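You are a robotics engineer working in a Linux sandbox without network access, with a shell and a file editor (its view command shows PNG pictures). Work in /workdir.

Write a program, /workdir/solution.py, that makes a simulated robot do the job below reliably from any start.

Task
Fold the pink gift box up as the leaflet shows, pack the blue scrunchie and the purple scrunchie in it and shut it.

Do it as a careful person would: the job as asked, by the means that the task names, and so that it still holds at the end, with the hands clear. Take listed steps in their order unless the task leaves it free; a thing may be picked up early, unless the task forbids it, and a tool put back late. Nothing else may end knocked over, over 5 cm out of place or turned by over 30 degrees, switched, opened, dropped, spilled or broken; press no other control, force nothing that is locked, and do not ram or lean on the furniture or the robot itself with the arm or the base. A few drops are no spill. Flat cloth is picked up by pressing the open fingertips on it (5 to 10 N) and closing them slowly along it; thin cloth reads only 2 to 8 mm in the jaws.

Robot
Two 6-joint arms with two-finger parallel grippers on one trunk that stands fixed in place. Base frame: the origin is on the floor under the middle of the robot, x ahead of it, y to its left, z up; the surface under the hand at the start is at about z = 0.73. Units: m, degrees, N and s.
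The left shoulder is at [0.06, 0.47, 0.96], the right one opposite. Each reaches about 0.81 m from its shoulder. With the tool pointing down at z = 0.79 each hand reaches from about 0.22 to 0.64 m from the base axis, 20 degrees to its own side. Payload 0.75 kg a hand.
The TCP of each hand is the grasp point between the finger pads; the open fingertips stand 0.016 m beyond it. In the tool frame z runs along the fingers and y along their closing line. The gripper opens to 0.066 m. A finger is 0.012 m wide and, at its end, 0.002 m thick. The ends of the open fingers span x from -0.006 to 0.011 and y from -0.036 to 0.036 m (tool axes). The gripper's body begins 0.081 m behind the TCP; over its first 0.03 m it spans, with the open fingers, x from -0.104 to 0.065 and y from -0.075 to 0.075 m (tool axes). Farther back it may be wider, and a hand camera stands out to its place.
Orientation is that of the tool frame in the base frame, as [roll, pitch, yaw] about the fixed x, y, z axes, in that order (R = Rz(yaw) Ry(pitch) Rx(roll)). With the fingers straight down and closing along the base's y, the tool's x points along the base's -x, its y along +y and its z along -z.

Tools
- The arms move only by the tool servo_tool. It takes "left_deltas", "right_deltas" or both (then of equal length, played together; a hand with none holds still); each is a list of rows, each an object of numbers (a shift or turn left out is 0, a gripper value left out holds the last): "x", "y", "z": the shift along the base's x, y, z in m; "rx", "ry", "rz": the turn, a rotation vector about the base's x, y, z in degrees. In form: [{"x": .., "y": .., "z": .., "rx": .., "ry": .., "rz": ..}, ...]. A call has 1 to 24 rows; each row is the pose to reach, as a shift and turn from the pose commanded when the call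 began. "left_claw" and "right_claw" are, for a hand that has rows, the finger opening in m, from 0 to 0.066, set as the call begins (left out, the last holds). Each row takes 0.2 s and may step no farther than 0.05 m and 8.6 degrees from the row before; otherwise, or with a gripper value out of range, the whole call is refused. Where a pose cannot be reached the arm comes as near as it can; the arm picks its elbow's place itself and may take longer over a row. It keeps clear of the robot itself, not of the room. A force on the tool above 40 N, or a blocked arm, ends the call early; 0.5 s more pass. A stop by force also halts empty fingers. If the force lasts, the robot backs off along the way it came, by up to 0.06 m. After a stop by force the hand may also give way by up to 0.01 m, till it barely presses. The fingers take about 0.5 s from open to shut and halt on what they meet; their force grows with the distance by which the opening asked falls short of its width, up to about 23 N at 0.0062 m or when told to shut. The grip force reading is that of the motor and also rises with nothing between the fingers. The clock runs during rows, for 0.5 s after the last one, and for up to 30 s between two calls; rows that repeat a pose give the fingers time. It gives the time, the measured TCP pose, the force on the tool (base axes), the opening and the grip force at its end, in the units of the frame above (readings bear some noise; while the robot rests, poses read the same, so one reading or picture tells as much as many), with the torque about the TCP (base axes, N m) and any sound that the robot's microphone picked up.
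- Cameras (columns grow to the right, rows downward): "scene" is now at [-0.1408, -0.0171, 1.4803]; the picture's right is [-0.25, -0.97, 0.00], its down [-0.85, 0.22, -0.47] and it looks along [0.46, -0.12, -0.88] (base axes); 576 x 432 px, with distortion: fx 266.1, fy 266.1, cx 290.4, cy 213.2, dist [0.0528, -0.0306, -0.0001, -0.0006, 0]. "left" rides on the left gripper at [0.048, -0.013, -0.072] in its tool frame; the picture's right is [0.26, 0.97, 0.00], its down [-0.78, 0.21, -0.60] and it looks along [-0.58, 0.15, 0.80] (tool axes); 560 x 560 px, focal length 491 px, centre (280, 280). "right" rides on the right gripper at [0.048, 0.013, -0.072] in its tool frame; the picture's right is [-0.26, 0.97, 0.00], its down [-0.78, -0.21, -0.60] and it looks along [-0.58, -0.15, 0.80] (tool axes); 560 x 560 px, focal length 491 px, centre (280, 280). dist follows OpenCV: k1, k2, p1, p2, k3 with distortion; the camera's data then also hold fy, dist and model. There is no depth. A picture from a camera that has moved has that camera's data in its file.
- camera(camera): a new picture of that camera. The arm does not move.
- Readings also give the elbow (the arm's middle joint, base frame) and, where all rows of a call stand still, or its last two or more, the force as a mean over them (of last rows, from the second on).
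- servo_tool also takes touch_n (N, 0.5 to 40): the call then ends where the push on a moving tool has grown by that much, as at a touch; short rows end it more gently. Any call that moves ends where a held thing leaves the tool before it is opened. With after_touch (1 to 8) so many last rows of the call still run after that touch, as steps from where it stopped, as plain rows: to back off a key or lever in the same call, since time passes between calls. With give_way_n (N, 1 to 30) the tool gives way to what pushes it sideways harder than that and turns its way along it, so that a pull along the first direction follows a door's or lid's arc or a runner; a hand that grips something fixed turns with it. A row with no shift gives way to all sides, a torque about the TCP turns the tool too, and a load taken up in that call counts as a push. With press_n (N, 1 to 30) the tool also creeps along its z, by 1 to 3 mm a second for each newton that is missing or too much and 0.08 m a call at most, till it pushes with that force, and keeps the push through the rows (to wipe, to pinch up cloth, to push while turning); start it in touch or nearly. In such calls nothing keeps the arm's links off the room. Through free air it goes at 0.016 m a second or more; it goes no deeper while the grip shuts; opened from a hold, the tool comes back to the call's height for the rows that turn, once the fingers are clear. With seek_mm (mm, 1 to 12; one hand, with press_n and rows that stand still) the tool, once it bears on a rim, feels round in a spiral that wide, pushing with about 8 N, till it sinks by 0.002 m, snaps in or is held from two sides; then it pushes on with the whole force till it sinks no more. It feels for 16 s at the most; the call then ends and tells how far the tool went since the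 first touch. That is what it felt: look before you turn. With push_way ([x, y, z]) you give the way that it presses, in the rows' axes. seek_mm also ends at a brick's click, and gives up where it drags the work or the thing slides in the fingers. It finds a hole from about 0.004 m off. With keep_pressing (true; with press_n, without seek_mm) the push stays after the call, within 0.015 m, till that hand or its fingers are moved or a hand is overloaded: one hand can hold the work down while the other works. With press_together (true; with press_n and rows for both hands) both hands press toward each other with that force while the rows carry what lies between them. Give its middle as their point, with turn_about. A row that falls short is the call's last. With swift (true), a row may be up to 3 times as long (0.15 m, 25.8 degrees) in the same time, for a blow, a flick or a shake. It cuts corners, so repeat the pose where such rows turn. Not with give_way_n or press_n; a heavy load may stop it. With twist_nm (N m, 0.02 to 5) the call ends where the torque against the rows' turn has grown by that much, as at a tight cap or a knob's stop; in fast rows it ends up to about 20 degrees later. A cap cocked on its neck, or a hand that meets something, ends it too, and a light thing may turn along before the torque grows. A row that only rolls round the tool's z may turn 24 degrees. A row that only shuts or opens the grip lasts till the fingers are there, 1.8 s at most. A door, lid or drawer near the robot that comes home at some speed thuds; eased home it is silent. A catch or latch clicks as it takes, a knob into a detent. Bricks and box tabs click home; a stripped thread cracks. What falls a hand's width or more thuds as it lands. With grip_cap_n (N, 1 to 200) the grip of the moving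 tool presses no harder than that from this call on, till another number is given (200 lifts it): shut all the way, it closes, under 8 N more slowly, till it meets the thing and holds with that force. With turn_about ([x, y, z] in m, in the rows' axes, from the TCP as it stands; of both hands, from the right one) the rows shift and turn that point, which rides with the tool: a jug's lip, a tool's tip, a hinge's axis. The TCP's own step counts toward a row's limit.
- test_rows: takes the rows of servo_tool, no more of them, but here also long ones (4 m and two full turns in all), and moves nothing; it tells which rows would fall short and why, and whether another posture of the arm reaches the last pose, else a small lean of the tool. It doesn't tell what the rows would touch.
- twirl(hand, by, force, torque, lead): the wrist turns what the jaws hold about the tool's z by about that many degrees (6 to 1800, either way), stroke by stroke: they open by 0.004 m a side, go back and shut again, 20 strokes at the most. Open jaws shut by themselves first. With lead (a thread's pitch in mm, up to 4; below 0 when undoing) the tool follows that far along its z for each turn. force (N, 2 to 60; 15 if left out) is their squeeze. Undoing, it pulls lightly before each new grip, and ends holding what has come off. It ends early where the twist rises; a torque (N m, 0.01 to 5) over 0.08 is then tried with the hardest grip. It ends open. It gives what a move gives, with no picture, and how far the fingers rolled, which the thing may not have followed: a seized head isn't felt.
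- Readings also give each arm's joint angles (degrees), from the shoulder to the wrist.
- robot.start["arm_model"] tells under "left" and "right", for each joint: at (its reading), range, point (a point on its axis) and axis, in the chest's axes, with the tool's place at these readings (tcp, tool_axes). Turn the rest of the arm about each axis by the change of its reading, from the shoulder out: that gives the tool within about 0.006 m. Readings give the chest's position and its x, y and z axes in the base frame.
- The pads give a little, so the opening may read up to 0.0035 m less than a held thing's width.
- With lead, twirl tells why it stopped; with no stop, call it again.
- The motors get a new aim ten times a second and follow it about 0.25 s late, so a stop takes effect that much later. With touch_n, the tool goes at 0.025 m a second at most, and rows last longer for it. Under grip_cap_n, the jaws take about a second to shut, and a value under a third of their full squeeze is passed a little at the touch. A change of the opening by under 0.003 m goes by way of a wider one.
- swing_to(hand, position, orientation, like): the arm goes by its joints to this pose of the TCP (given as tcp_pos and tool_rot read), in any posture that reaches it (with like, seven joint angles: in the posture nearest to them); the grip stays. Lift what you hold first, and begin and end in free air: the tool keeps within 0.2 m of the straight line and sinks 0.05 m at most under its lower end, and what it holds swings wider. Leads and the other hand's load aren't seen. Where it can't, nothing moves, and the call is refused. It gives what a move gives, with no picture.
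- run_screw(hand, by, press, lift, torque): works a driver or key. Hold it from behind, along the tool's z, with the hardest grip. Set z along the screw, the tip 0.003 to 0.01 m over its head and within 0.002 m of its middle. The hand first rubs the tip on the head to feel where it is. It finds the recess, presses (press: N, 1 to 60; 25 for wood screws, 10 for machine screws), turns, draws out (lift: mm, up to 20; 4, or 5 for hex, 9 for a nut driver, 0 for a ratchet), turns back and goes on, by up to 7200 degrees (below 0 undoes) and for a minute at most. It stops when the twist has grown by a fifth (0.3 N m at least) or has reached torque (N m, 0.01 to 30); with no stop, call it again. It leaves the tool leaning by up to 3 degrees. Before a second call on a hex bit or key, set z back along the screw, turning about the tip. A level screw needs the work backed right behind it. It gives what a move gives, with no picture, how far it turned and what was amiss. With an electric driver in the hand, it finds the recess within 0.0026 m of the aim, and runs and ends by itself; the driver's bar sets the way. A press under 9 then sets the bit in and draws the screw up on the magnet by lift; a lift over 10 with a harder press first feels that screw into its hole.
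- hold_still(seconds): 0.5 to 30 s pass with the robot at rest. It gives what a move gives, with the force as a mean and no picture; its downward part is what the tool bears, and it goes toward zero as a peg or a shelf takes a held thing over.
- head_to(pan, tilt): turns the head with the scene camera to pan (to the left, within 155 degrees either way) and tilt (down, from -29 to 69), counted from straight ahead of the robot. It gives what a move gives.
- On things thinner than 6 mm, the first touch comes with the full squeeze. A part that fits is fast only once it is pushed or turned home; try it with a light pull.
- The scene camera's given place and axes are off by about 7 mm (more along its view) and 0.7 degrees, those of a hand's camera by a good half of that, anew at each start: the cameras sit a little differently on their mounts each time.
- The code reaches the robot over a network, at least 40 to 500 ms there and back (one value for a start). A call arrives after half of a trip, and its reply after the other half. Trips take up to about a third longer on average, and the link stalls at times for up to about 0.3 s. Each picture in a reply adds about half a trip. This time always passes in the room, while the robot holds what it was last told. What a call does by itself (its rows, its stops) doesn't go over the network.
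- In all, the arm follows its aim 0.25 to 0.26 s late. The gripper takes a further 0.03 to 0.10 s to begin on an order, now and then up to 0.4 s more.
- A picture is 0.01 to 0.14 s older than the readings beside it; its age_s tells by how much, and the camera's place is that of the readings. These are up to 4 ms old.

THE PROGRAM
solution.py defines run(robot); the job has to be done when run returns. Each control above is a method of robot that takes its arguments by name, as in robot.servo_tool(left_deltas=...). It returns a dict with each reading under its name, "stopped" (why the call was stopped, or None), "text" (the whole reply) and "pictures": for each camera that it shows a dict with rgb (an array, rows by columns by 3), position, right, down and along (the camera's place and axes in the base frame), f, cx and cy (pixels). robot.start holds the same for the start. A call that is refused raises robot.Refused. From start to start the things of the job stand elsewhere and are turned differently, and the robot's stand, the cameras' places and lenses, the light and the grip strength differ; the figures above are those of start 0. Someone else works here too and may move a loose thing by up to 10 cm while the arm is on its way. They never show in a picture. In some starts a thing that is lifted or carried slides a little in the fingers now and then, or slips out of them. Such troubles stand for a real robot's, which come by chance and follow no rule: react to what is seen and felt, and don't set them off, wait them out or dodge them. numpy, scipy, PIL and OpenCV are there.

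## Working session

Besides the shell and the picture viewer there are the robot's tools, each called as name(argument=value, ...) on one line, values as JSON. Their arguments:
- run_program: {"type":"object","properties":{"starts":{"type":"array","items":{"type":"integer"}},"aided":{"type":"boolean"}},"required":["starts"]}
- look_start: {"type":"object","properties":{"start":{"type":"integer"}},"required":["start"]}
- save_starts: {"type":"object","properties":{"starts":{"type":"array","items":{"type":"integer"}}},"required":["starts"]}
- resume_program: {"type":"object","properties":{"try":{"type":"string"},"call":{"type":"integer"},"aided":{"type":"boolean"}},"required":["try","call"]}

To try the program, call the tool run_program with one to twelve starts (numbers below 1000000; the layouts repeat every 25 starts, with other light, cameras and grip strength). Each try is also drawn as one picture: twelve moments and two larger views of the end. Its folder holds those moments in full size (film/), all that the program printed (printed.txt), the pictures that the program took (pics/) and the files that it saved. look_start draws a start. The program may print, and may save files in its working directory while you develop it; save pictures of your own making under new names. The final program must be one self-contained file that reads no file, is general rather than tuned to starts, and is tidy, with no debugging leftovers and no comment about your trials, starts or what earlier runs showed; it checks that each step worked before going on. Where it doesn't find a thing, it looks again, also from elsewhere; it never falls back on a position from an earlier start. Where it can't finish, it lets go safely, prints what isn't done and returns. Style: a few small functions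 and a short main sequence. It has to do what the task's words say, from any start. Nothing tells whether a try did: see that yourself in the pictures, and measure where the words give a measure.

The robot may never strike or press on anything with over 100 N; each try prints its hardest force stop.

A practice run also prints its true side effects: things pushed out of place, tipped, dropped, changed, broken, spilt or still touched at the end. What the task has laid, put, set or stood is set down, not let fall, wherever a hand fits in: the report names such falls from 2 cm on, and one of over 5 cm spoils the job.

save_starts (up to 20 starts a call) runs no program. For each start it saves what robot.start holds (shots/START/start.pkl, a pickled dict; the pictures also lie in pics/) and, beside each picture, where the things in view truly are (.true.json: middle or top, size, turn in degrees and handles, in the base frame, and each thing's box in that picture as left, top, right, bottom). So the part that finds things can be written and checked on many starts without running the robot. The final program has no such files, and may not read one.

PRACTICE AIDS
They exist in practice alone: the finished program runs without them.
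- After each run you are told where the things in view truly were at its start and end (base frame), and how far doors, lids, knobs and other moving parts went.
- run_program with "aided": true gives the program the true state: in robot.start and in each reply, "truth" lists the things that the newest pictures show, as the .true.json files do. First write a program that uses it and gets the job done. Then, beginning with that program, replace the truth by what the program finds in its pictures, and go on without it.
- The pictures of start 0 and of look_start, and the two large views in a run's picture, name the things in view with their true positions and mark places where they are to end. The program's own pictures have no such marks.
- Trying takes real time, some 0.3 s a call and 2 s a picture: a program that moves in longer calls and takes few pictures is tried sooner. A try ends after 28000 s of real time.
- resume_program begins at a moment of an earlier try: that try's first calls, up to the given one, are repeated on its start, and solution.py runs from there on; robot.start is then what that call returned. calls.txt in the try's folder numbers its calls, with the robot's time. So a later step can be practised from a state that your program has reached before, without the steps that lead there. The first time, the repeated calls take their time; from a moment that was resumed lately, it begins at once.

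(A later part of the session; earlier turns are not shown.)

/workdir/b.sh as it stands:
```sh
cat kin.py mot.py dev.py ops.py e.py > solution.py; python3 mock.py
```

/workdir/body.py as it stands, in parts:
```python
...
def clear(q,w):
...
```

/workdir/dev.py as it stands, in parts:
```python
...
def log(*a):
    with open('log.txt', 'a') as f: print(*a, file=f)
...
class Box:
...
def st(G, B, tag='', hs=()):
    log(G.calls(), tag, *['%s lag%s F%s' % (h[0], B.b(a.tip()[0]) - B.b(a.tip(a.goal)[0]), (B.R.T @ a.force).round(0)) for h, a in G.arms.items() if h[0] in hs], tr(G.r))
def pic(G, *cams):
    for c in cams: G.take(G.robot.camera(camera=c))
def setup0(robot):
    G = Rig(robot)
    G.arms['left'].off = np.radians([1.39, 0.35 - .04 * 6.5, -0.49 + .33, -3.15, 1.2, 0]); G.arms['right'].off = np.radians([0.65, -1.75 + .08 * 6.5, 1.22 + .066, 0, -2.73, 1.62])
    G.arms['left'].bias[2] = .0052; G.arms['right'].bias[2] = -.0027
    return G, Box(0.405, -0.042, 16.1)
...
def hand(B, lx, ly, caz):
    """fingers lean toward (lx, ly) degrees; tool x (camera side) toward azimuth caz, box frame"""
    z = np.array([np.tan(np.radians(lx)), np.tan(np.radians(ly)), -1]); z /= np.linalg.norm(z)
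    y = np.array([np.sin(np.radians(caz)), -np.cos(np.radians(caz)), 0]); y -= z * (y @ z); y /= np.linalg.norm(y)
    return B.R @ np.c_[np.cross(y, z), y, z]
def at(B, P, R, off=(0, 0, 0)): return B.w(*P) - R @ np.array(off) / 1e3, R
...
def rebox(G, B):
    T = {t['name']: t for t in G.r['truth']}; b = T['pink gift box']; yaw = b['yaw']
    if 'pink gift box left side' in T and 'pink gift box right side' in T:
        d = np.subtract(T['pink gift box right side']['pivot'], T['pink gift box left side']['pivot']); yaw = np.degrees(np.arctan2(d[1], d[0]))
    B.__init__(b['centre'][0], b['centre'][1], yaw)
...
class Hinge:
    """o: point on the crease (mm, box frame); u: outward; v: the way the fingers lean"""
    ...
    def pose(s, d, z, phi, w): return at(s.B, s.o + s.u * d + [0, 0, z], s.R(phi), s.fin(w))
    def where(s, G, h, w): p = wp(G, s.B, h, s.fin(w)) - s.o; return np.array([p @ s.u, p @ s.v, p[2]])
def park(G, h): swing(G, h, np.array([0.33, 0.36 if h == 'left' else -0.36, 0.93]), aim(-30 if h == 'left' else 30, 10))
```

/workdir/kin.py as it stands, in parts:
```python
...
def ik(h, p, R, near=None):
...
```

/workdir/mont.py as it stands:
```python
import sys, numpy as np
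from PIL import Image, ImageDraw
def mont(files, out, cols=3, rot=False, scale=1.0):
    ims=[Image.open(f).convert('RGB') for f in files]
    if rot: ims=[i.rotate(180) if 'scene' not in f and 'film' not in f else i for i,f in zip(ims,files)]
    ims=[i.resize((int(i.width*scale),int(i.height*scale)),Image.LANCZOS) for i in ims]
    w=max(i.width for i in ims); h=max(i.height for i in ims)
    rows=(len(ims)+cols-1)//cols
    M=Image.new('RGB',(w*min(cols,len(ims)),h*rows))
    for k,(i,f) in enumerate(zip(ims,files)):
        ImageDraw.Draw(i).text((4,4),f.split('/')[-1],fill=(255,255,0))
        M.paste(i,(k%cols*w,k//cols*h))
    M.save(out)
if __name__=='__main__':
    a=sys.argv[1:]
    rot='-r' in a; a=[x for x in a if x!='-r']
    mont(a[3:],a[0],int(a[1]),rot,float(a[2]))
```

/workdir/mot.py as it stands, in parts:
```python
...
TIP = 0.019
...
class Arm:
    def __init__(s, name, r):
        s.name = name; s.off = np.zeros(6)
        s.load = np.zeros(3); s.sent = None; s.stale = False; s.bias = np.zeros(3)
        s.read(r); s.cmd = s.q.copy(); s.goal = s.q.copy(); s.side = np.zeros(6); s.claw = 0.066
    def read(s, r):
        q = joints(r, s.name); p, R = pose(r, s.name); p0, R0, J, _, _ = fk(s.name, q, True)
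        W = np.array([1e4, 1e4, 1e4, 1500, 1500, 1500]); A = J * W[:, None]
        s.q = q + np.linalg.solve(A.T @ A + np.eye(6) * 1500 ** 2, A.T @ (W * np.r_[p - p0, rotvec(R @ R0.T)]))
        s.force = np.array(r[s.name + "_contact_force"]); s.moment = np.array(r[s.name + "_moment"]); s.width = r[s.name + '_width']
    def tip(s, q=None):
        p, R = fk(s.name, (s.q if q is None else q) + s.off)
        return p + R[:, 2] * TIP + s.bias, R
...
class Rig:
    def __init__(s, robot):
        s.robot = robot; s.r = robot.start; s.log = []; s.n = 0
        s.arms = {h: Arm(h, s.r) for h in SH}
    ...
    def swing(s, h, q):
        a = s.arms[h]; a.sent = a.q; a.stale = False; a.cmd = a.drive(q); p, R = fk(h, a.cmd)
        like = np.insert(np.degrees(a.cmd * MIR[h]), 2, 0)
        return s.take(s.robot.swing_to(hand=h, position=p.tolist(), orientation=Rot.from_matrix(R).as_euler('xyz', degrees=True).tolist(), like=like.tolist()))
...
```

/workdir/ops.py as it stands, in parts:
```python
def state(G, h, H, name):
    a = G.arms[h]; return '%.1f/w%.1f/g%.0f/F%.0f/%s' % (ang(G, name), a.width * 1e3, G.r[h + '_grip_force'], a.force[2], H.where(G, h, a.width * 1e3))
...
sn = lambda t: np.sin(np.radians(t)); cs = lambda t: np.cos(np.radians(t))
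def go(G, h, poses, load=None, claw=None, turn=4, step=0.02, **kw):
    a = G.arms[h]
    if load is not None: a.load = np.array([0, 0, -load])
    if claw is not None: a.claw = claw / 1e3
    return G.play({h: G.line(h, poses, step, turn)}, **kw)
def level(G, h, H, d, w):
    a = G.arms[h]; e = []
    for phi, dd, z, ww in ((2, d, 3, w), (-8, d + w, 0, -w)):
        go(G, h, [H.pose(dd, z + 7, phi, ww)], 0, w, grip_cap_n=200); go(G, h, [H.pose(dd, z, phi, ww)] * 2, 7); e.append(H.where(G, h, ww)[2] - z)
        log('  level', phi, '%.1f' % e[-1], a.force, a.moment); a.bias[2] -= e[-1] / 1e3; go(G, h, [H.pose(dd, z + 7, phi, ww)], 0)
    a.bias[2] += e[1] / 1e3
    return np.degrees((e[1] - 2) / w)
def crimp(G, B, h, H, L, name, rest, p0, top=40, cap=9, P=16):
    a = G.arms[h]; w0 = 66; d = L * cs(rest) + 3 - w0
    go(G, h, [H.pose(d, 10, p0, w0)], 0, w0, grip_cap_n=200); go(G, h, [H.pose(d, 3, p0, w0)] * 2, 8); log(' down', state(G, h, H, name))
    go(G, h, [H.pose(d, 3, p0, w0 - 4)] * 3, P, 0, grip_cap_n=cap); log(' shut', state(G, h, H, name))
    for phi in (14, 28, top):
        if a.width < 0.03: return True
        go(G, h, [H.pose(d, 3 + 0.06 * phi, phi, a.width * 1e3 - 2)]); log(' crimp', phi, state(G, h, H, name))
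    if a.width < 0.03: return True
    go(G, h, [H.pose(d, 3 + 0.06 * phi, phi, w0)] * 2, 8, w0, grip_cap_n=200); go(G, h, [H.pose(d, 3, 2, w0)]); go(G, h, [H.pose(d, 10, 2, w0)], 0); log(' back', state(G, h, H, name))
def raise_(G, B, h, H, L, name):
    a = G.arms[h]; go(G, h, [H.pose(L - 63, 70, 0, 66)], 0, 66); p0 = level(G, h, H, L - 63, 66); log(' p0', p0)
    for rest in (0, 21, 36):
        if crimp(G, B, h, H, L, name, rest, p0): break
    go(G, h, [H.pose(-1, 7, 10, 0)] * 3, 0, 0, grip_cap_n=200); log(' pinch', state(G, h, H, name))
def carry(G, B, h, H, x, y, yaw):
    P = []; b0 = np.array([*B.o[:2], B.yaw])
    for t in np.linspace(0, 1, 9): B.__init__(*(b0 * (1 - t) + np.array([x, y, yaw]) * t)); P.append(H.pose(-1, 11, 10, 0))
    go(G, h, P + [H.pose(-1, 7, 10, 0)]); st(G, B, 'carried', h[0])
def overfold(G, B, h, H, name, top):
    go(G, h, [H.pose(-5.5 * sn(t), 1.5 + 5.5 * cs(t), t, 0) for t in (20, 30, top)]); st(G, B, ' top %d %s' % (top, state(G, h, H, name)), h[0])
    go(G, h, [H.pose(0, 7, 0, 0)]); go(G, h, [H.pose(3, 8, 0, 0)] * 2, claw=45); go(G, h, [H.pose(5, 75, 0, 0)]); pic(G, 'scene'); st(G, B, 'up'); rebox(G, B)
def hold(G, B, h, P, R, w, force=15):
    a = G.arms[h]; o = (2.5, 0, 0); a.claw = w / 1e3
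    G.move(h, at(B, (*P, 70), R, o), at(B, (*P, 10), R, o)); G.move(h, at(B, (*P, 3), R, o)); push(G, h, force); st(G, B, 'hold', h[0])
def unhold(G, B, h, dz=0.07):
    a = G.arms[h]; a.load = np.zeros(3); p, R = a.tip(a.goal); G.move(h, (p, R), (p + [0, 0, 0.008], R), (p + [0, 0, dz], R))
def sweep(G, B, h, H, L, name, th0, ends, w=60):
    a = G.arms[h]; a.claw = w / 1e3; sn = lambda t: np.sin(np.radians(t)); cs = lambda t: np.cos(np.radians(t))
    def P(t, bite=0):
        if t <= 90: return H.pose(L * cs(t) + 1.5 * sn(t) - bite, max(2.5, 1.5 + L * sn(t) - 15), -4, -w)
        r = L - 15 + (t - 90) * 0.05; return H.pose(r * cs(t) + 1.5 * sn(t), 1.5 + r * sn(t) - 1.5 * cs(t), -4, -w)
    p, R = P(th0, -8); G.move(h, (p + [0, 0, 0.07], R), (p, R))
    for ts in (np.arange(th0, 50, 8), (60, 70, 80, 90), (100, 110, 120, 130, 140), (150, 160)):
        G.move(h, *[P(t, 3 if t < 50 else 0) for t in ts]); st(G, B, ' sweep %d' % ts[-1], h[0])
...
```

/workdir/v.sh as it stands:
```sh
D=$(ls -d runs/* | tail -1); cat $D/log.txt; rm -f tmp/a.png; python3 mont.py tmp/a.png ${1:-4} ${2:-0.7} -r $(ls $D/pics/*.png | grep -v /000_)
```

```bash
cd /workdir; cat $(ls -d runs/* | tail -1)/log.txt
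```

```text
  level 2 -0.3 [-0.4 -0.1 14.6] [-0.2 -0.2 -0.1]
  level -8 0.1 [ 2.6  1.6 17.6] [-0.6  0.8  0. ]
lean 5 -1.6360344397907078
4 -1 M0.7 0.0/w61.9/g4/F23/[-9.4 -1.3  3. ] 0.0/w54.9/g0/F18/[-9.7 -0.7  3.1] [0.406, -0.042, 0.731]
4 0 M0.2 0.4/w58.6/g7/F20/[-12.3  -0.3   2.8] 8.8/w58.2/g4/F22/[-12.2   0.4   3. ] [0.408, -0.04, 0.731] 
4 0.5 M-0.5 0.4/w59.0/g5/F18/[-11.8  -1.3   2.9] 9.0/w58.6/g4/F20/[-11.8  -0.7   2.9] [0.409, -0.039, 0.731]
4 1 M-0.3 0.2/w57.7/g3/F18/[-11.3  -0.7   2.9] 7.9/w57.4/g2/F21/[-11.5   0.2   2.9] [0.411, -0.039, 0.731]
4 1.5 M-0.4 0.2/w57.9/g6/F18/[-11.4  -0.7   2.9] 7.7/w57.6/g5/F20/[-11.2  -0.2   2.9] [0.414, -0.037, 0.731]
6 -1 M0.8 0.1/w61.8/g6/F25/[-9.1 -0.3  2.9] 0.1/w54.6/g0/F18/[-9.4  0.3  3.1] [0.416, -0.036, 0.731]
6 0 M-0.1 0.2/w57.2/g3/F17/[-11.   -1.2   2.9] 8.8/w56.9/g2/F19/[-11.2  -0.5   3.1] [0.419, -0.035, 0.731]
6 0.5 M-0.6 0.1/w58.4/g5/F19/[-11.7  -1.6   2.8] 8.5/w58.0/g4/F20/[-11.6  -1.3   3. ] [0.423, -0.034, 0.731]
6 1 M-0.3 0.4/w57.0/g2/F21/[-10.6  -0.6   2.9] 8.0/w56.7/g2/F20/[-11.    0.1   3.1] [0.424, -0.033, 0.731]
6 1.5 M-0.4 0.4/w59.3/g5/F20/[-12.7  -1.1   3. ] 8.1/w58.9/g6/F19/[-12.7  -0.6   3.3] [0.427, -0.032, 0.731]
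9 -1 M0.3 0.1/w60.1/g8/F26/[-6.9  0.3  2.9] 0.2/w54.4/g0/F20/[-7.8  1.5  3.3] [0.428, -0.03, 0.731] 
9 0 M-0.2 0.4/w57.0/g3/F18/[-10.7  -1.8   2.9] 9.0/w56.7/g2/F21/[-10.5  -1.    3.2] [0.433, -0.029, 0.731]
9 0.5 M-0.7 0.3/w58.4/g6/F19/[-11.6  -1.1   2.9] 8.6/w58.1/g6/F20/[-12.3  -0.2   3.4] [0.435, -0.028, 0.731]
9 1 M-0.3 0.3/w59.4/g9/F19/[-12.9  -2.2   2.9] 8.2/w59.1/g9/F20/[-13.2  -1.3   3.3] [0.438, -0.026, 0.731]
9 1.5 M-0.4 0.1/w58.0/g5/F18/[-11.   -0.6   3.3] 7.6/w57.7/g4/F20/[-10.9   0.1   3.1] [0.438, -0.025, 0.731]
  level 2 0.3 [-3.1 -4.  14.5] [ 0.1 -0.7 -0.2]
  level -8 0.5 [ 1.2 -2.9 15.1] [-0.4  0.6  0.2]
lean 20 -1.2613340963501485
4 -1 M0.8 0.5/w65.3/g3/F24/[-11.1  -2.2   3.3] 0.5/w56.1/g0/F17/[-12.9  -0.4   3.5] [0.442, -0.022, 0.731]
STOP stopped in row 2 (right hand): the force on the tool passed its limit at 40 N (the readings are from after the stop); the commanded pose is now the measured one []
4 0 M-0.0 0.4/w58.1/g7/F18/[-11.   -1.1   3. ] 9.0/w57.8/g5/F19/[-11.5   0.3   3.2] [0.444, -0.02, 0.731] 
4 0.5 M-0.2 0.3/w58.1/g6/F17/[-11.8   0.2   3. ] 8.5/w57.7/g5/F21/[-11.7   0.8   3.1] [0.446, -0.02, 0.731] 
4 1 M-0.6 0.3/w57.6/g3/F18/[-11.8   0.1   2.9] 8.1/w57.3/g2/F20/[-12.2   0.5   3.3] [0.448, -0.019, 0.731]
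4 1.5 M-0.2 0.3/w59.4/g5/F20/[-12.3  -1.1   3.1] 7.6/w59.2/g4/F20/[-12.9  -0.3   3.2] [0.45, -0.018, 0.731] 
6 -1 M0.7 0.2/w63.5/g5/F27/[-11.2  -0.4   3.4] 0.2/w58.4/g0/F17/[-11.8   0.6   3.4] [0.452, -0.017, 0.731]
6 0 M-0.3 0.4/w59.1/g7/F19/[-12.7  -1.9   3. ] 8.8/w58.8/g6/F20/[-12.9  -1.    3.5] [0.455, -0.015, 0.731]
6 0.5 M-0.5 0.3/w59.6/g6/F20/[-12.5  -1.2   3.3] 8.3/w59.3/g6/F20/[-13.   -0.2   3.5] [0.457, -0.014, 0.731]
6 1 M-0.3 0.3/w58.2/g5/F19/[-11.2  -0.    3.1] 7.5/w57.9/g4/F21/[-11.7   0.7   3.4] [0.459, -0.013, 0.731]
6 1.5 M-0.2 0.6/w59.1/g5/F18/[-12.5   0.    3.2] 7.4/w58.8/g4/F20/[-12.7   0.6   3.6] [0.461, -0.012, 0.731]
9 -1 M0.3 0.2/w58.9/g5/F23/[-8.7  0.4  3.3] 8.6/w56.6/g0/F19/[-10.8   2.2   3.4] [0.462, -0.009, 0.731]
9 0 M-0.1 0.4/w58.3/g5/F18/[-10.8   0.2   3.1] 8.7/w58.0/g5/F18/[-10.7   1.    3.3] [0.464, -0.009, 0.731]
9 0.5 M-0.3 0.2/w57.7/g2/F16/[-12.3   0.3   3.4] 7.9/w57.4/g2/F18/[-12.5   0.6   3.5] [0.467, -0.008, 0.731]
9 1 M-0.2 0.3/w57.9/g4/F20/[-11.5   0.2   3.3] 7.7/w57.6/g3/F19/[-11.5   0.6   3.5] [0.468, -0.007, 0.731]
9 1.5 M-0.3 0.3/w57.3/g2/F19/[-10.7  -0.2   3.3] 7.2/w57.1/g2/F19/[-11.    0.1   3.5] [0.47, -0.006, 0.731] 
```

```bash
cd /workdir; python3 - <<'E'
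s=open('ops.py').read()
i=s.index('def level')
s=s[:i]+'''def level(G, h, H, d, w):
    a = G.arms[h]; e = []
    for phi, dd, z, ww in ((2, d, 3, w), (-8, d + w, 0, -w)):
        go(G, h, [H.pose(dd, z + 7, phi, ww)], 0, w, grip_cap_n=200); go(G, h, [H.pose(dd, z, phi, ww)] * 2, 6); e.append(H.where(G, h, ww)[2] - z)
        a.bias[2] -= e[-1] / 1e3; go(G, h, [H.pose(dd, z + 7, phi, ww)], 0)
    a.bias[2] += e[1] / 1e3; log('  level', np.array(e))
    return np.degrees((e[1] - 2.5) / w)
def crimp(G, B, h, H, L, name, tops=(7, 14, 28, 38), cap=7, P=14):
    a = G.arms[h]; w0 = min(66, L + 20); d = L + 3 - w0; go(G, h, [H.pose(d, 70, 0, w0)], 0, w0); p0 = level(G, h, H, d, w0)
    for k in range(3):
        go(G, h, [H.pose(d, 10, p0, w0)], 0, w0, grip_cap_n=200); go(G, h, [H.pose(d, 3, p0, w0)] * 2, 8)
        go(G, h, [H.pose(d, 3, p0, w0 - 4)] * 3, P, w0 - 14, grip_cap_n=cap); log(' shut', state(G, h, H, name))
        for phi in tops:
            go(G, h, [H.pose(d, 3 + 0.06 * phi, phi, a.width * 1e3)], claw=w0 - 22 if phi > 20 else None, turn=3); log(' crimp', phi, state(G, h, H, name))
            ok = a.width > a.claw + 0.0007
            if not ok: break
        go(G, h, [H.pose(d, 3 + 0.06 * phi, phi, w0)] * 2, 6, w0, grip_cap_n=200); go(G, h, [H.pose(d, 4, 3, w0)], 0); go(G, h, [H.pose(d, 10, 3, w0)])
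        if ok or phi > 20: break
    st(G, B, 'crimped')
def hold(G, B, h, P, R, force=15):
    o = (2.5, 0, 0); go(G, h, [at(B, (*P, 70), R, o), at(B, (*P, 9), R, o)], 0, 0); go(G, h, [at(B, (*P, 3), R, o)]); go(G, h, [at(B, (*P, 3), R, o)] * 2, force); st(G, B, 'hold', h[0])
def unhold(G, B, h, dz=0.07):
    a = G.arms[h]; p, R = a.tip(a.goal); go(G, h, [(p, R), (p + [0, 0, 0.008], R), (p + [0, 0, dz], R)], 0)
def sweep(G, B, h, H, L, name, end, w=60, th0=16):
    a = G.arms[h]
    def P(t, bite=0):
        if t <= 90: return H.pose(L * cs(t) + 1.5 * sn(t) - bite, max(3.5, 1.5 + L * sn(t) - 15), -4, -w)
        r = L - 15 + (t - 90) * 0.05; return H.pose(r * cs(t) + 1.5 * sn(t), 1.5 + r * sn(t) - 1.5 * cs(t), -4, -w)
    p, R = P(th0, -8); go(G, h, [(p + [0, 0, 0.008], R), (p, R)], 0, w)
    go(G, h, [P(t, 3 if t < 50 else 0) for t in np.linspace(th0, end, 14)], step=0.01); st(G, B, ' sweep %d' % end, h[0])
    p, R = P(60, -10); go(G, h, [P(t) for t in np.linspace(end, 60, 8)] + [(p, R), (p + [0, 0, 0.045], R)]); st(G, B, ' rest')
def carry(G, B, h, H, x, y, yaw):
    go(G, h, [H.pose(5, 75, 0, 0), H.pose(5, 20, 0, 0)], 0, 50); go(G, h, [H.pose(0, 20, 0, 0)] * 4, 0, 0, grip_cap_n=200)
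    P = []; b0 = np.array([*B.o[:2], B.yaw])
    for t in np.linspace(0, 1, 9): B.__init__(*(b0 * (1 - t) + np.array([x, y, yaw]) * t)); P.append(H.pose(0, 22, 0, 0))
    go(G, h, P + [H.pose(0, 20, 0, 0)]); st(G, B, 'carried', h[0]); go(G, h, [H.pose(5, 20, 0, 0)] * 3, 0, 50); go(G, h, [H.pose(5, 75, 0, 0)])
def ear(G, B, h, sx, sy, lean, tilt, wend):
    H = Hinge(B, (sx * 86.5, sy * 60.7), (sx, 0), (0, -sy), lean); w = 50
    def P(e, z=30, s=35): return at(B, H.o + H.u * (8 - s * sn(e)) - H.v * s * cs(e) + [0, 0, z], H.R(tilt * np.clip(1 - e / 120, 0, 1)), (2.5, -H.sy * (w / 2 + 1), 0))
    def S(ww, z=28, d=0): return at(B, H.o + H.u * (d + 1.5 - ww / 2) + H.v * 32 + [0, 0, z], H.R(0), (2.5, 0, 0))
    go(G, h, [P(-30, 75), P(-30)], 0, w)
    for es in ((-15, 0, 15, 30, 45), (60, 75, 90), (105, 120, 135)): go(G, h, [P(e) for e in es]); st(G, B, ' ear %d' % es[-1], h[0])
    go(G, h, [S(wend)] * 3, 0, wend); st(G, B, ' squeezed w%.1f g%.0f' % (G.arms[h].width * 1e3, G.r[h + '_grip_force']), h[0])
    go(G, h, [S(wend)] * 2, 0, 66); go(G, h, [S(wend, 85)]); st(G, B, ' rest')
'''
open('ops.py','w').write(s)
E
cat > e.py <<'E'
def run(robot):
    G, B = setup0(robot); h = 'right'
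    RL = lambda: hand(B, 0, -38, 180); RR = lambda: hand(B, 0, 38, 180)
    H = Hinge(B, (-86.5, -42), (-1, 0), (0, 1), 12); swing(G, h, *H.pose(0, 70, 0, 0)); swing(G, 'left', *at(B, (0, 80, 70), RL())); hold(G, B, 'left', (0, 55), RL())
    crimp(G, B, h, H, 49, 'left side'); sweep(G, B, h, H, 49, 'left side', 146); unhold(G, B, 'left'); park(G, 'left'); pic(G, 'scene'); rebox(G, B)
    carry(G, B, h, Hinge(B, (-86.5, -20), (-1, 0), (0, 1), 5), 0.38, -0.04, 0); pic(G, 'scene'); st(G, B); rebox(G, B)
    H = Hinge(B, (86.5, -42), (1, 0), (0, 1), 12); go(G, h, [H.pose(0, 75, 0, 0)]); swing(G, 'left', *at(B, (0, 80, 70), RL())); hold(G, B, 'left', (0, 55), RL())
    crimp(G, B, h, H, 49, 'right side'); sweep(G, B, h, H, 49, 'right side', 146)
    ear(G, B, h, 1, -1, 15, 0, 18); pic(G, 'scene'); ear(G, B, h, -1, -1, 15, 0, 18); pic(G, 'scene', 'left', 'right'); st(G, B); unhold(G, B, 'left')
E
sh b.sh
```

```text
MOCK run:255>hold:228>go:207 {'left': 'joints [-50.  43.  96. -71.  15.   4.]'}
MOCK run:255>hold:228>go:207 {'left': 'joints [-50.  44.  96. -73.  15.   6.]'}
MOCK run:255>hold:228>go:207 {'left': 'joints [-50.  46.  98. -72.  14.   6.]', 'c': '7 mm left rail table'}
MOCK run:256>unhold:230>go:207 {'left': 'joints [-50.  36.  98. -59.  17.  -9.]'}
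MOCK run:258>hold:228>go:207 {'c': '7 mm left rail table'}
mock ok 94 calls
```

run_program(starts=[0], aided=true)

```text
start 0: the program ran to its end; ended at 126 s after 93 calls; force stops 1, the hardest at 46 N; side effects: none; picture: runs/024_start0/film.png
truly, at the start (base frame, m): pink gift box middle [0.405, -0.042, 0.731], turned 16.0 degrees; blue scrunchie middle [0.563, 0.213, 0.739], turned -127.0 degrees; pink gift box inside top [0.404, -0.041, 0.733], turned 16.0 degrees; purple scrunchie middle [0.506, -0.358, 0.739], turned -65.0 degrees; pink gift box lid middle [0.357, 0.123, 0.731], turned to -0.0 degrees (shut 90.0, open 0.0); pink gift box lid flap middle [0.336, 0.199, 0.731], turned to 0.0 degrees (shut 90.0, open 0.0); pink gift box left lid wing middle [0.26, 0.098, 0.731], turned to 0.0 degrees (shut 90.0, open 0.0); pink gift box back wall middle [0.38, 0.043, 0.731], turned to -0.0 degrees (shut 90.0, open 0.0); pink gift box inner wall middle [0.445, -0.181, 0.731], turned to -0.0 degrees (shut 90.0, open 0.0); pink gift box right lid wing middle [0.453, 0.154, 0.731], turned to 0.0 degrees (shut 90.0, open 0.0); pink gift box wall top middle [0.437, -0.154, 0.731], turned to -0.0 degrees (shut 90.0, open 0.0); pink gift box left back ear middle [0.274, 0.012, 0.731], turned to 0.0 degrees (shut 90.0, open 0.0); pink gift box left front ear middle [0.323, -0.159, 0.731], turned to -0.0 degrees (shut 90.0, open 0.0); pink gift box front wall middle [0.429, -0.128, 0.731], turned to -0.0 degrees (shut 90.0, open 0.0); pink gift box right back ear middle [0.487, 0.073, 0.731], turned to 0.0 degrees (shut 90.0, open 0.0); pink gift box left side middle [0.298, -0.073, 0.731], turned to -0.0 degrees (shut 90.0, open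 0.0)
truly, at the end (base frame, m): pink gift box middle [0.422, -0.003, 0.731], turned 8.0 degrees; blue scrunchie middle [0.563, 0.213, 0.739], turned -127.0 degrees; pink gift box inside top [0.422, -0.002, 0.733], turned 8.0 degrees; purple scrunchie middle [0.506, -0.358, 0.739], turned -65.0 degrees; pink gift box left side middle [0.328, -0.016, 0.755], turned to 69.5 degrees (shut 90.0, open 0.0); pink gift box left front ear middle [0.341, -0.105, 0.755], turned to 1.3 degrees (shut 90.0, open 0.0); pink gift box left back ear middle [0.315, 0.071, 0.754], turned to -0.7 degrees (shut 90.0, open 0.0); pink gift box back wall middle [0.41, 0.085, 0.731], turned to -0.0 degrees (shut 90.0, open 0.0); pink gift box front wall middle [0.434, -0.091, 0.732], turned to 0.0 degrees (shut 90.0, open 0.0); pink gift box lid middle [0.398, 0.167, 0.731], turned to 0.0 degrees (shut 90.0, open 0.0); pink gift box right side middle [0.532, 0.012, 0.734], turned to 4.9 degrees (shut 90.0, open 0.0); pink gift box left lid wing middle [0.299, 0.156, 0.732], turned to 0.1 degrees (shut 90.0, open 0.0); pink gift box right back ear middle [0.52, 0.099, 0.734], turned to 1.0 degrees (shut 90.0, open 0.0); pink gift box inner wall middle [0.442, -0.146, 0.732], turned to 1.2 degrees (shut 90.0, open 0.0); pink gift box right lid wing middle [0.497, 0.184, 0.732], turned to 0.3 degrees (shut 90.0, open 0.0); pink gift box right front ear middle [0.544, -0.077, 0.734], turned to 0.0 degrees (shut 90.0, open 0.0)
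truly, parts that move: pink gift box lid turns from 90 (shut) to 0 (open) degrees: -0 at the start, -0.2 to -0 on the way, 0 at the end; pink gift box lid flap turns from 90 (shut) to 0 (open) degrees: 0 at the start, 0 to 0 on the way, -0 at the end; pink gift box left lid wing turns from 90 (shut) to 0 (open) degrees: 0 at the start, 0 to 0.1 on the way, 0.1 at the end; pink gift box back wall turns from 90 (shut) to 0 (open) degrees: -0 at the start, -0 to 0.6 on the way, -0 at the end; pink gift box inner wall turns from 90 (shut) to 0 (open) degrees: -0 at the start, -0.1 to 1.4 on the way, 1.2 at the end; pink gift box right lid wing turns from 90 (shut) to 0 (open) degrees: 0 at the start, 0 to 0.3 on the way, 0.3 at the end; pink gift box wall top turns from 90 (shut) to 0 (open) degrees: -0 at the start, -0.1 to 0.7 on the way, 0.7 at the end; pink gift box left back ear turns from 90 (shut) to 0 (open) degrees: 0 at the start, -1.8 to 0.1 on the way, -0.7 at the end
```

```bash
cd /workdir; sh v.sh 4 0.6
```

```text
5 hold l lag[-0.1 -0.7 -0.2] F[-1.  0. 18.] box [0.405, -0.043, 0.731] 16.0 t0 
  level [-0.7  0.3]
 shut 0.2/w58.7/g6/F18/[-12.   -1.8   2.9]
 crimp 7 10.9/w58.2/g5/F20/[-12.   -1.2   3.5]
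 crimp 14 19.3/w57.6/g6/F21/[-12.1  -0.8   4. ]
 crimp 28 36.3/w55.9/g5/F21/[-12.4   0.1   5.1]
 crimp 38 48.2/w54.3/g5/F21/[-12.9   0.9   6.1]
22 crimped box [0.405, -0.042, 0.731] 16.0 t0 Ls=19
24  sweep 146 r lag[-3.   2.5  2.7] F[-15.  -6.   7.] box [0.405, -0.042, 0.731] 16.0 t0 Ls=136 Lfe=-2 Lbe=-2
25  rest box [0.406, -0.042, 0.731] 16.0 t0 Ls=70 Lfe=-1 Lbe=-1
31 carried r lag[0.2 0.6 0.6] F[-6. -8.  4.] box [0.378, -0.039, 0.732] 0.0 t0 Ls=89 Lfe=-1 Lbe=-1
34  box [0.378, -0.039, 0.732] 0.0 t0 Ls=70 Lfe=-1 Lbe=-1
39 hold l lag[ 0.1 -0.3 -0.5] F[ 0.  1. 19.] box [0.378, -0.039, 0.731] 0.0 t0 Ls=70 Lbe=-1
  level [1.2 3.3]
 shut 0.0/w61.3/g5/F23/[-16.9  -1.8   3. ]
 crimp 7 0.1/w53.4/g2/F10/[-17.1  -2.3   2.8]
 crimp 14 0.1/w52.3/g0/F7/[-16.9  -3.    3. ]
 shut 0.0/w61.6/g5/F22/[-15.8  -2.6   2.9]
 crimp 7 0.1/w52.6/g2/F8/[-15.7  -2.7   2.7]
 shut 0.0/w62.6/g5/F25/[-16.9  -0.7   3.1]
 crimp 7 0.1/w53.4/g1/F10/[-17.   -1.    2.9]
 crimp 14 0.1/w52.4/g0/F7/[-17.   -1.4   3. ]
69 crimped box [0.378, -0.039, 0.731] 0.0 t0 Ls=70 Lbe=-1
71  sweep 146 r lag[0.8 1.4 1.1] F[10. 10. -4.] box [0.373, -0.041, 0.731] -2.0 t0 Ls=69 Rs=5 Lfe=-1 Lbe=-1 Rbe=1
72  rest box [0.373, -0.041, 0.731] -2.0 t0 Ls=69 Rs=5 Lbe=-1 Rbe=1
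74  ear 45 r lag[-1.4  0.5  0.9] F[12.  8. -4.] box [0.373, -0.041, 0.731] -2.0 t0 Ls=69 Rs=5 Lbe=-1 Rbe=1
75  ear 90 r lag[-2.9  0.6 -1.7] F[-10.  -8.   2.] box [0.373, -0.041, 0.731] -2.0 t0 Ls=69 Rs=5 Lbe=-1 Rbe=1
76  ear 135 r lag[-2.4  0.9 -0.9] F[-12.  -9.   2.] box [0.373, -0.041, 0.731] -2.0 t0 Ls=69 Rs=5 Lbe=-1 Rbe=1
77  squeezed w18.0 g0 r lag[-1.6  0.6  0.7] F[12. 10. -5.] box [0.373, -0.041, 0.731] -2.0 t0 Ls=69 Rs=5 Lbe=-1 Rbe=1
79  rest box [0.373, -0.041, 0.731] -2.0 t0 Ls=69 Rs=5 Lbe=-1 Rbe=1
STOP stopped in row 4 (right hand): the force on the tool passed its limit at 46 N (the readings are from after the stop); the commanded pose is now the measured one []
82  ear 45 r lag[0. 0. 0.] F[ 2.  3. -1.] box [0.379, -0.038, 0.731] -1.0 t0 Ls=71 Rs=5 Lfe=1 Lbe=-1 Rbe=1 F=1
84  ear 90 r lag[-2.  -1.3  0.1] F[-7. -9.  4.] box [0.385, -0.034, 0.732] 1.0 t1 Ls=121 Rs=5 Lfe=5 Lbe=-1 Rbe=1 F=-2 T=1 I=1
85  ear 135 r lag[ 0.6 -0.2 -0. ] F[-6. -8.  3.] box [0.407, -0.012, 0.731] 4.0 t0 Ls=81 Rs=5 Lfe=1 Lbe=-1 Rbe=1 T=1 I=1
86  squeezed w17.4 g0 r lag[-0.   0.9  0.3] F[-6. -9.  4.] box [0.414, -0.008, 0.732] 5.0 t0 Ls=70 Rs=5 Lfe=1 Lbe=-1 Rbe=1 T=1 I=1
88  rest box [0.423, -0.004, 0.732] 8.0 t0 Ls=70 Rs=5 Lfe=1 Lbe=-1 Rbe=1 T=1 I=1
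91  box [0.423, -0.004, 0.732] 8.0 t0 Ls=70 Rs=5 Lfe=1 Lbe=-1 Rbe=1 I=1
```

```bash
cd /workdir; sed -n 76,90p runs/024_start0/calls.txt | tr '\n' ';'; ls runs/024_start0/film runs/024_start0/pics | tr '\n' ' '; python3 - <<'E'
import cv2,glob,numpy as np
fs=sorted(glob.glob('/workdir/runs/024_start0/film/*.png'))[-4:]
ims=[cv2.imread(f) for f in fs]; print(ims[0].shape)
ims=[cv2.resize(i[60:260,130:400],None,fx=2.4,fy=2.4,interpolation=cv2.INTER_CUBIC) for i in ims]
cv2.imwrite('/workdir/tmp/a.png',np.vstack([np.hstack(ims[:2]),np.hstack(ims[2:])]))
E
```

```text
76 103.8 s servo_tool;77 105.0 s servo_tool;78 107.8 s servo_tool;79 109.1 s servo_tool;80 109.2 s camera;81 112.9 s servo_tool;82 114.2 s servo_tool;83 115.0 s swing_to;84 116.6 s servo_tool;85 117.8 s servo_tool;86 119.1 s servo_tool;87 121.3 s servo_tool;88 122.5 s servo_tool;89 122.6 s camera;90 122.8 s camera;runs/024_start0/film: 00_0s.png 01_12s.png 02_23s.png 03_40s.png 04_49s.png 05_60s.png 06_71s.png 07_82s.png 08_94s.png 09_109s.png 10_121s.png 11_126s.png  runs/024_start0/pics: 000_left.json 000_left.png 000_right.json 000_right.png 000_scene.json 000_scene.png 034_scene.json 034_scene.png 041_scene.json 041_scene.png 097_scene.json 097_scene.png 108_scene.json 108_scene.png 109_left.json 109_left.png 110_right.json 110_right.png (400, 640, 3)
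```

View /workdir/tmp/a.png

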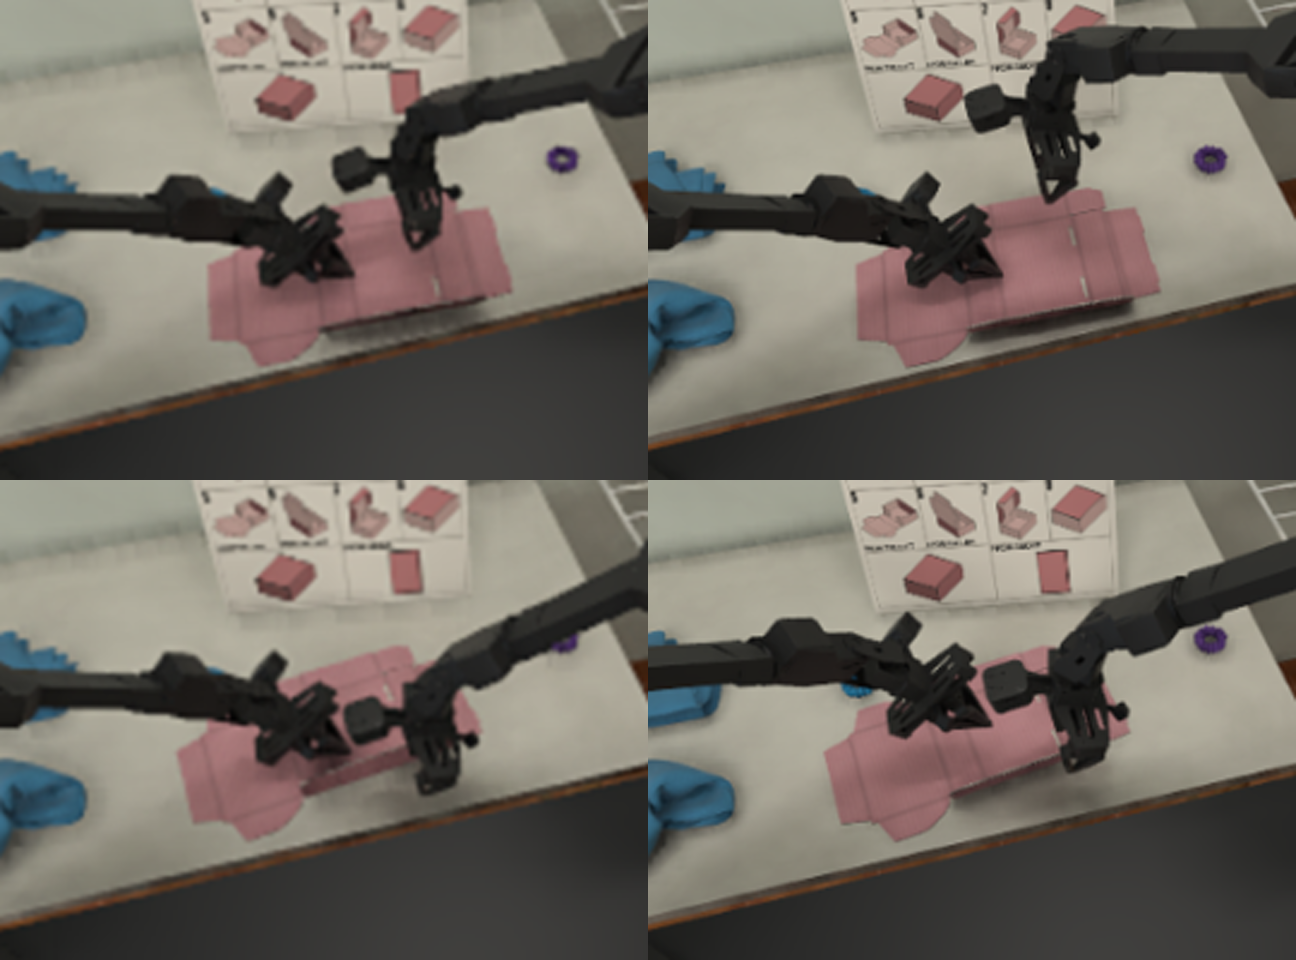

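```bash
cd /workdir; cat ba.py; python3 - <<'E'
import numpy as np
np.set_printoptions(precision=2,suppress=True)
x=np.load('tmp/x0.npy')
for a in(x[:24],x[24:48]): print('off',np.degrees(a[:6]),'flex deg/Nm',np.degrees(a[6:12]),'cam',a[12:15]*1e3,np.degrees(a[15:18]))
E
cat tips.py
```

```text
from flat import *
import flat
# outline chains (half), each with card on the right-hand side when walking
CH=[[(0,271.2),(67,271.2),(75,231.5)],[(75,231.2),(83,231.2),(83,224)],[(83,224),(123,207),(123,162),(113,145),(103,130),(93,122),(83,119)],
    [(90,117),(123,117),(135,99),(135,61)],[(136,61),(136,-61)],[(135,-61),(135,-102),(126,-119),(90,-119)],[(85,-119),(83,-167),(68,-167)],[(65,-170),(32,-170)],[(29,-167),(0,-167)]]
SLOT=[29,66,-58.5,-52]
def samp(CH,cnt=None):
    P=[];N=[];C=[];k=0
    for ch in CH:
        for a,b in zip(ch[:-1],ch[1:]):
            a,b=np.array(a,float),np.array(b,float);L=np.linalg.norm(b-a)
            n=np.array([-(b-a)[1],(b-a)[0]])/L
            t=np.linspace(2/L,1-2/L,max(2,int(L/4))) if cnt is None else cnt[k]; k+=1; C.append(t)
            for sg in(1,-1): P.append((a+(b-a)*t[:,None])*[sg,1]);N.append(np.tile(n*[sg,1],(len(t),1)))
    return np.vstack(P)/1e3,np.vstack(N),C
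def grav(h,q):
    p,R,J,e,w=fk(h,q,True); tau=np.zeros(6)
    ax=J[3:].T; pts=[SH[h],SH[h],e,w,w,w]
    for m,c,n in((0.8,(SH[h]+e)/2+(e-SH[h])*.15,2),(0.75,(e+w)/2,3),(0.9,w+(p-w)*.4,5)):
        for j in range(n): tau[j]+=np.cross(c-pts[j],[0,0,-9.81*m])@ax[j]
    return tau
def observe(c,x,box,P,N):
    pk,br,bl=maps(c['rgb']); Rb=Rz(box[2]); o=np.array([box[0],box[1],0.73])
    P3=np.c_[P,np.full(len(P),0.003)]@Rb.T+o; N3=np.c_[N,N[:,0]*0]@Rb.T
    away=((c['position']-P3)*N3).sum(1)>0; P3[away,2]-=0.003; rng=9
    cc=moved(c,x); uv=proj(cc,P3); t=proj(cc,P3+np.cross([0,0,1],N3)*1e-3)-uv; n=np.c_[-t[:,1],t[:,0]]; n/=np.linalg.norm(n,axis=1)[:,None]; n*=np.sign(((proj(cc,P3+N3*1e-3)-uv)*n).sum(1))[:,None]
    s=np.arange(-rng-4,rng+5); g=uv[:,None]+n[:,None]*s[:,None]
    S=lambda m: mc(m,[g[...,1],g[...,0]],order=1,cval=np.nan)
    p,b=S(pk),S(br)
    sc=np.where((b[:,8:]>60)&(b[:,:-8]>60)&(p[:,:-8]>.2)&(p[:,8:]<.13),p[:,3:-5]-p[:,5:-3],0); sc=np.nan_to_num(sc)
    k=sc.argmax(1); ok=(sc.max(1)>.03)&((P3-cc['position'])@cc['along']>.03)
    ii=np.arange(len(k))[:,None]; kk=np.clip(k[:,None]+np.arange(-2,3),0,sc.shape[1]-1); w=np.maximum(sc[ii,kk],0)**2; off=(w*s[4:-4][kk]).sum(1)/(w.sum(1)+1e-9)
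    return ok,(uv+n*off[:,None])[ok],n[ok],P3[ok,2]
if __name__=='__main__':
    log=pickle.load(open('runs/004_start0/log.pkl','rb')); box=(0.405,-0.042,np.radians(16.1)); P,N,cnt=samp(CH); obs=[]
    for h in('left','right'):
      for i,(r,cmd,pics) in enumerate(log):
        if not pics: continue
        c=pics[h]; res=fit(c,box)
        if res is None or res[2].sum()<50: continue
        obs.append((h,joints(r,h),pose(r,h),{k:v for k,v in c.items() if k!='rgb'},observe(c,res[0],box,P,N),r[h+'_contact_force'],i))
    pickle.dump(obs,open('tmp/obs0.pkl','wb'))
off [ 1.39  0.35 -0.49 -3.15  1.22 -0.01] flex deg/Nm [-0.   -0.04  0.1  -0.15 -0.14 -0.  ] cam [-0.26 -1.81 -1.37] [-0.39 -0.06 -0.04]
off [ 0.65 -1.75  1.22 -0.02 -2.69  1.62] flex deg/Nm [-0.    0.08  0.02 -0.16 -0.24  0.  ] cam [-1.05  3.17  1.22] [ 0.09 -0.09  0.04]
from flat import *
def corners(c,h):
    im=c['rgb'] if h=='right' else c['rgb'][:,::-1]
    g=cv2.GaussianBlur(im.astype(np.float32).max(-1),(0,0),.8); out=[]
    m=(g<max(50,np.percentile(g,15)*1.0+28)).astype(np.uint8); m=cv2.morphologyEx(m,cv2.MORPH_OPEN,np.ones((3,3)))
    n,lab=cv2.connectedComponents(m)
    for seed,dirs in (((545,200),((-1,-1),(-1,.25))),((60,400),((.3,-1),(1,-.25)))):
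        v,u=np.nonzero(lab==lab[seed[1],seed[0]])
        if lab[seed[1],seed[0]]==0: return None
        for d in dirs:
            k=np.argmax(u*d[0]+v*d[1]); out.append((u[k] if h=='right' else 559-u[k],v[k]))
    return np.array(out,float)
def rays(c,p,R,uv):
    D=np.c_[(uv-280)/c['f'],np.ones(len(uv))]@np.array([c['right'],c['down'],c['along']]); return R.T@(c['position']-p),D@R
if __name__=='__main__':
  for h in SH:
    U=[]
    for i in range(25):
        s=pickle.load(open(f'shots/{i}/start.pkl','rb')); c=s['pictures'][h]; uv=corners(c,h)
        if uv is not None: U.append(uv)
    U=np.array(U); med=np.median(U,0); ok=(np.abs(U-med).max((1,2))<60); U=U[ok]; print(h,len(U),U.mean(0).ravel(),U.std(0).ravel())
    o,D=rays(c,*pose(s,h),U.mean(0)); sg=1 if h=='right' else -1
    for k in(0,1):
        f=lambda x:np.r_[np.cross(x*[1,sg,1]-o,D[k]),np.cross(x*[1,-sg,1]-o,D[k+2])]
        r=least_squares(f,[0,.033,.016]); print('  ',r.x*1e3,r.fun*1e3)
    print(o*1e3)
  out=pickle.load(open('runs/008_start0/out.pkl','rb'))
  for h,c,r in out[5:9]: print(h,r[h+'_width'],corners(c,h).ravel())
```

```bash
cd /workdir; python3 - <<'E'
s=open('ops.py').read()
s=s.replace("(-8, d + w, 0, -w)","(-8, d + w + 4, 0, -w)").replace("w0 = min(66, L + 20); d = L + 3 - w0;","w0 = min(66, L + 22); d = L + 6 - w0;")
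s=s.replace("H.pose(d, 3, p0, w0 - 4)] * 3, P, w0 - 14","H.pose(d, 3, p0, w0 - 7)] * 3, P, w0 - 17").replace("claw=w0 - 22","claw=w0 - 24")
i=s.index('def ear')
s=s[:i]+'''def grab(G, B, h, sx, Y, lean, d=5):
    H = Hinge(B, (sx * 86.5, Y), (sx, 0), (0, -np.sign(Y)), lean)
    go(G, h, [H.pose(d, 80, 0, 0), H.pose(d, 14, 0, 0)], 0, 50); go(G, h, [H.pose(0, 12, 0, 0)] * 4, 0, 0, grip_cap_n=200); st(G, B, 'grab w%.1f' % (G.arms[h].width * 1e3), h[0]); return H
def drop(G, h, H): go(G, h, [H.pose(5, 14, 0, 0)] * 3, 0, 50); go(G, h, [H.pose(5, 80, 0, 0)])
def ear(G, B, h, sx, sy, R, end):
    def P(e, z=32, s=34): return at(B, (sx * (86.5 - s * sn(e)), sy * (60.7 + s * cs(e)), z), R, (2.5, 0, 0))
    go(G, h, [P(-35, 75), P(-35)], 0, 0)
    for es in ((-15, 0, 15, 30), (45, 60, 75, 90), (105, 120, 135, end)): go(G, h, [P(e) for e in es]); st(G, B, ' ear %d' % es[-1], h[0])
    go(G, h, [P(e) for e in (120, 100, 80, 60)] + [P(60, 80)]); st(G, B, ' rest')
'''
open('ops.py','w').write(s)
E
cat > e.py <<'E'
def sides(G, B):
    h = 'right'; RL = lambda: hand(B, 0, -38, 180)
    H = Hinge(B, (-86.5, -42), (-1, 0), (0, 1), 12); swing(G, h, *H.pose(0, 70, 0, 0)); swing(G, 'left', *at(B, (0, 80, 70), RL())); hold(G, B, 'left', (0, 55), RL())
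    crimp(G, B, h, H, 49, 'left side'); sweep(G, B, h, H, 49, 'left side', 149); unhold(G, B, 'left'); park(G, 'left'); pic(G, 'scene'); rebox(G, B)
    carry(G, B, h, Hinge(B, (-86.5, -20), (-1, 0), (0, 1), 5), 0.38, -0.04, 0); pic(G, 'scene'); st(G, B); rebox(G, B)
    H = Hinge(B, (86.5, -42), (1, 0), (0, 1), 12); go(G, h, [H.pose(0, 75, 0, 0)]); swing(G, 'left', *at(B, (0, 80, 70), RL())); hold(G, B, 'left', (0, 55), RL())
    crimp(G, B, h, H, 49, 'right side'); sweep(G, B, h, H, 49, 'right side', 149); unhold(G, B, 'left', 0.08)
def ears(G, B):
    for sy, w, k in ((-1, 'right', 'left'), (1, 'left', 'right')):
        for sx in (1, -1):
            R = hand(B, 12 * sx, -sy * 22, 180); swing(G, w, *at(B, (sx * 100, sy * 100, 85), R))
            if sx == 1 and sy == 1: swing(G, k, *Hinge(B, (sx * 86.5, -35 * sy), (sx, 0), (0, sy), 30).pose(5, 80, 0, 0))
            H = grab(G, B, k, sx, -35 * sy, 30); ear(G, B, w, sx, sy, R, 147); drop(G, k, H); pic(G, 'scene'); st(G, B); rebox(G, B)
def run(robot):
    G, B = setup0(robot); sides(G, B); ears(G, B); pic(G, 'left', 'right')
E
sh b.sh
```

```text
MOCK run:267>sides:255>hold:228>go:207 {'left': 'joints [-50.  43.  96. -71.  15.   4.]'}
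MOCK run:267>sides:255>hold:228>go:207 {'left': 'joints [-50.  44.  96. -73.  15.   6.]'}
MOCK run:267>sides:255>hold:228>go:207 {'left': 'joints [-50.  46.  98. -72.  14.   6.]', 'c': '7 mm left rail table'}
MOCK run:267>sides:256>unhold:230>go:207 {'left': 'joints [-50.  36.  98. -59.  17.  -9.]'}
MOCK run:267>sides:258>hold:228>go:207 {'c': '7 mm left rail table'}
MOCK run:267>ears:265>ear:251>go:207 {'c': '11 mm R rail - L block'}
MOCK run:267>ears:265>ear:251>go:207 {'c': '2 mm R rail - L block'}
MOCK run:267>ears:265>ear:252>go:207 {'c': '2 mm R rail - L block'}
MOCK run:267>ears:265>ear:251>go:207 {'c': '10 mm R block - L rail'}
MOCK run:267>ears:265>ear:251>go:207 {'c': '8 mm R block - L rail'}
MOCK run:267>ears:265>ear:251>go:207 {'c': '1 mm R block - L rail'}
MOCK run:267>ears:265>ear:252>go:207 {'c': '1 mm R block - L rail'}
mock ok 122 calls
```

```bash
cd /workdir; cat > tmp/q1.py <<'E'
for f in 'kin mot dev ops body'.split(): exec(open(f+'.py').read())
def Q(h,p,R): return ik(h,p-R[:,2]*TIP,R)
B=Box(.38,-.04,0)
for hy,hl in((45,35),(45,42)):
  for lean,caz in((22,180),(30,180),(22,90),(22,-90),(30,90),(30,-90)):
    out=[]
    for sy,w,k in((-1,'right','left'),(1,'left','right')):
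      for sx in(1,-1):
        qk=Q(k,*Hinge(B,(sx*86.5,-hy*sy),(sx,0),(0,sy),hl).pose(0,12,0,0)); R=hand(B,(10 if sx>0 else 0),-sy*lean,caz*-sy); c=99; qs=[]
        for e in(-35,60,120,147):
            qw=Q(w,*at(B,(sx*(86.5-34*sn(e)),sy*(60.7+34*cs(e)),32),R)); qs.append(np.degrees(qw)); c=min(c,clear({w:qw,k:qk},{w:0,k:0})[0])
        qs=np.array(qs); out.append('%3.0f sh%.0f q4 %.0f q5 %.0f k4 %.0f'%(c,qs[:,1].max(),np.abs(qs[:,4]).min(),np.abs(qs[:,5]).max(),np.degrees(qk[4])))
    print(hy,hl,lean,caz,' | '.join(out))
E
python3 tmp/q1.py
```

```text
45 35 22 180  11 sh40 q4 27 q5 25 k4 41 |  12 sh30 q4 21 q5 26 k4 20 |  11 sh50 q4 32 q5 39 k4 39 |  12 sh39 q4 25 q5 42 k4 22
45 35 30 180  25 sh40 q4 25 q5 10 k4 41 |  26 sh30 q4 21 q5 22 k4 20 |  25 sh48 q4 26 q5 23 k4 39 |  26 sh38 q4 20 q5 22 k4 22
45 35 22 90  22 sh40 q4 27 q5 119 k4 41 |  22 sh30 q4 21 q5 116 k4 20 |  22 sh50 q4 32 q5 133 k4 39 |  22 sh39 q4 25 q5 132 k4 22
45 35 22 -90   3 sh40 q4 27 q5 73 k4 41 |   2 sh30 q4 21 q5 76 k4 20 |   3 sh50 q4 32 q5 58 k4 39 |   2 sh39 q4 25 q5 57 k4 22
45 35 30 90  46 sh40 q4 25 q5 98 k4 41 |  24 sh30 q4 21 q5 90 k4 20 |  46 sh48 q4 26 q5 118 k4 39 |  24 sh38 q4 20 q5 112 k4 22
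45 35 30 -90  10 sh40 q4 25 q5 95 k4 41 |  10 sh30 q4 21 q5 112 k4 20 |  10 sh48 q4 26 q5 74 k4 39 |  10 sh38 q4 20 q5 86 k4 22
45 42 22 180  29 sh40 q4 27 q5 25 k4 39 |  34 sh30 q4 21 q5 26 k4 23 |  29 sh50 q4 32 q5 39 k4 40 |  34 sh39 q4 25 q5 42 k4 29
45 42 30 180  34 sh40 q4 25 q5 10 k4 39 |  34 sh30 q4 21 q5 22 k4 23 |  34 sh48 q4 26 q5 23 k4 40 |  34 sh38 q4 20 q5 22 k4 29
45 42 22 90  34 sh40 q4 27 q5 119 k4 39 |  25 sh30 q4 21 q5 116 k4 23 |  34 sh50 q4 32 q5 133 k4 40 |  25 sh39 q4 25 q5 132 k4 29
45 42 22 -90   4 sh40 q4 27 q5 73 k4 39 |   4 sh30 q4 21 q5 76 k4 23 |   4 sh50 q4 32 q5 58 k4 40 |   4 sh39 q4 25 q5 57 k4 29
45 42 30 90  34 sh40 q4 25 q5 98 k4 39 |  24 sh30 q4 21 q5 90 k4 23 |  34 sh48 q4 26 q5 118 k4 40 |  24 sh38 q4 20 q5 112 k4 29
45 42 30 -90  24 sh40 q4 25 q5 95 k4 39 |  23 sh30 q4 21 q5 112 k4 23 |  24 sh48 q4 26 q5 74 k4 40 |  23 sh38 q4 20 q5 86 k4 29
```

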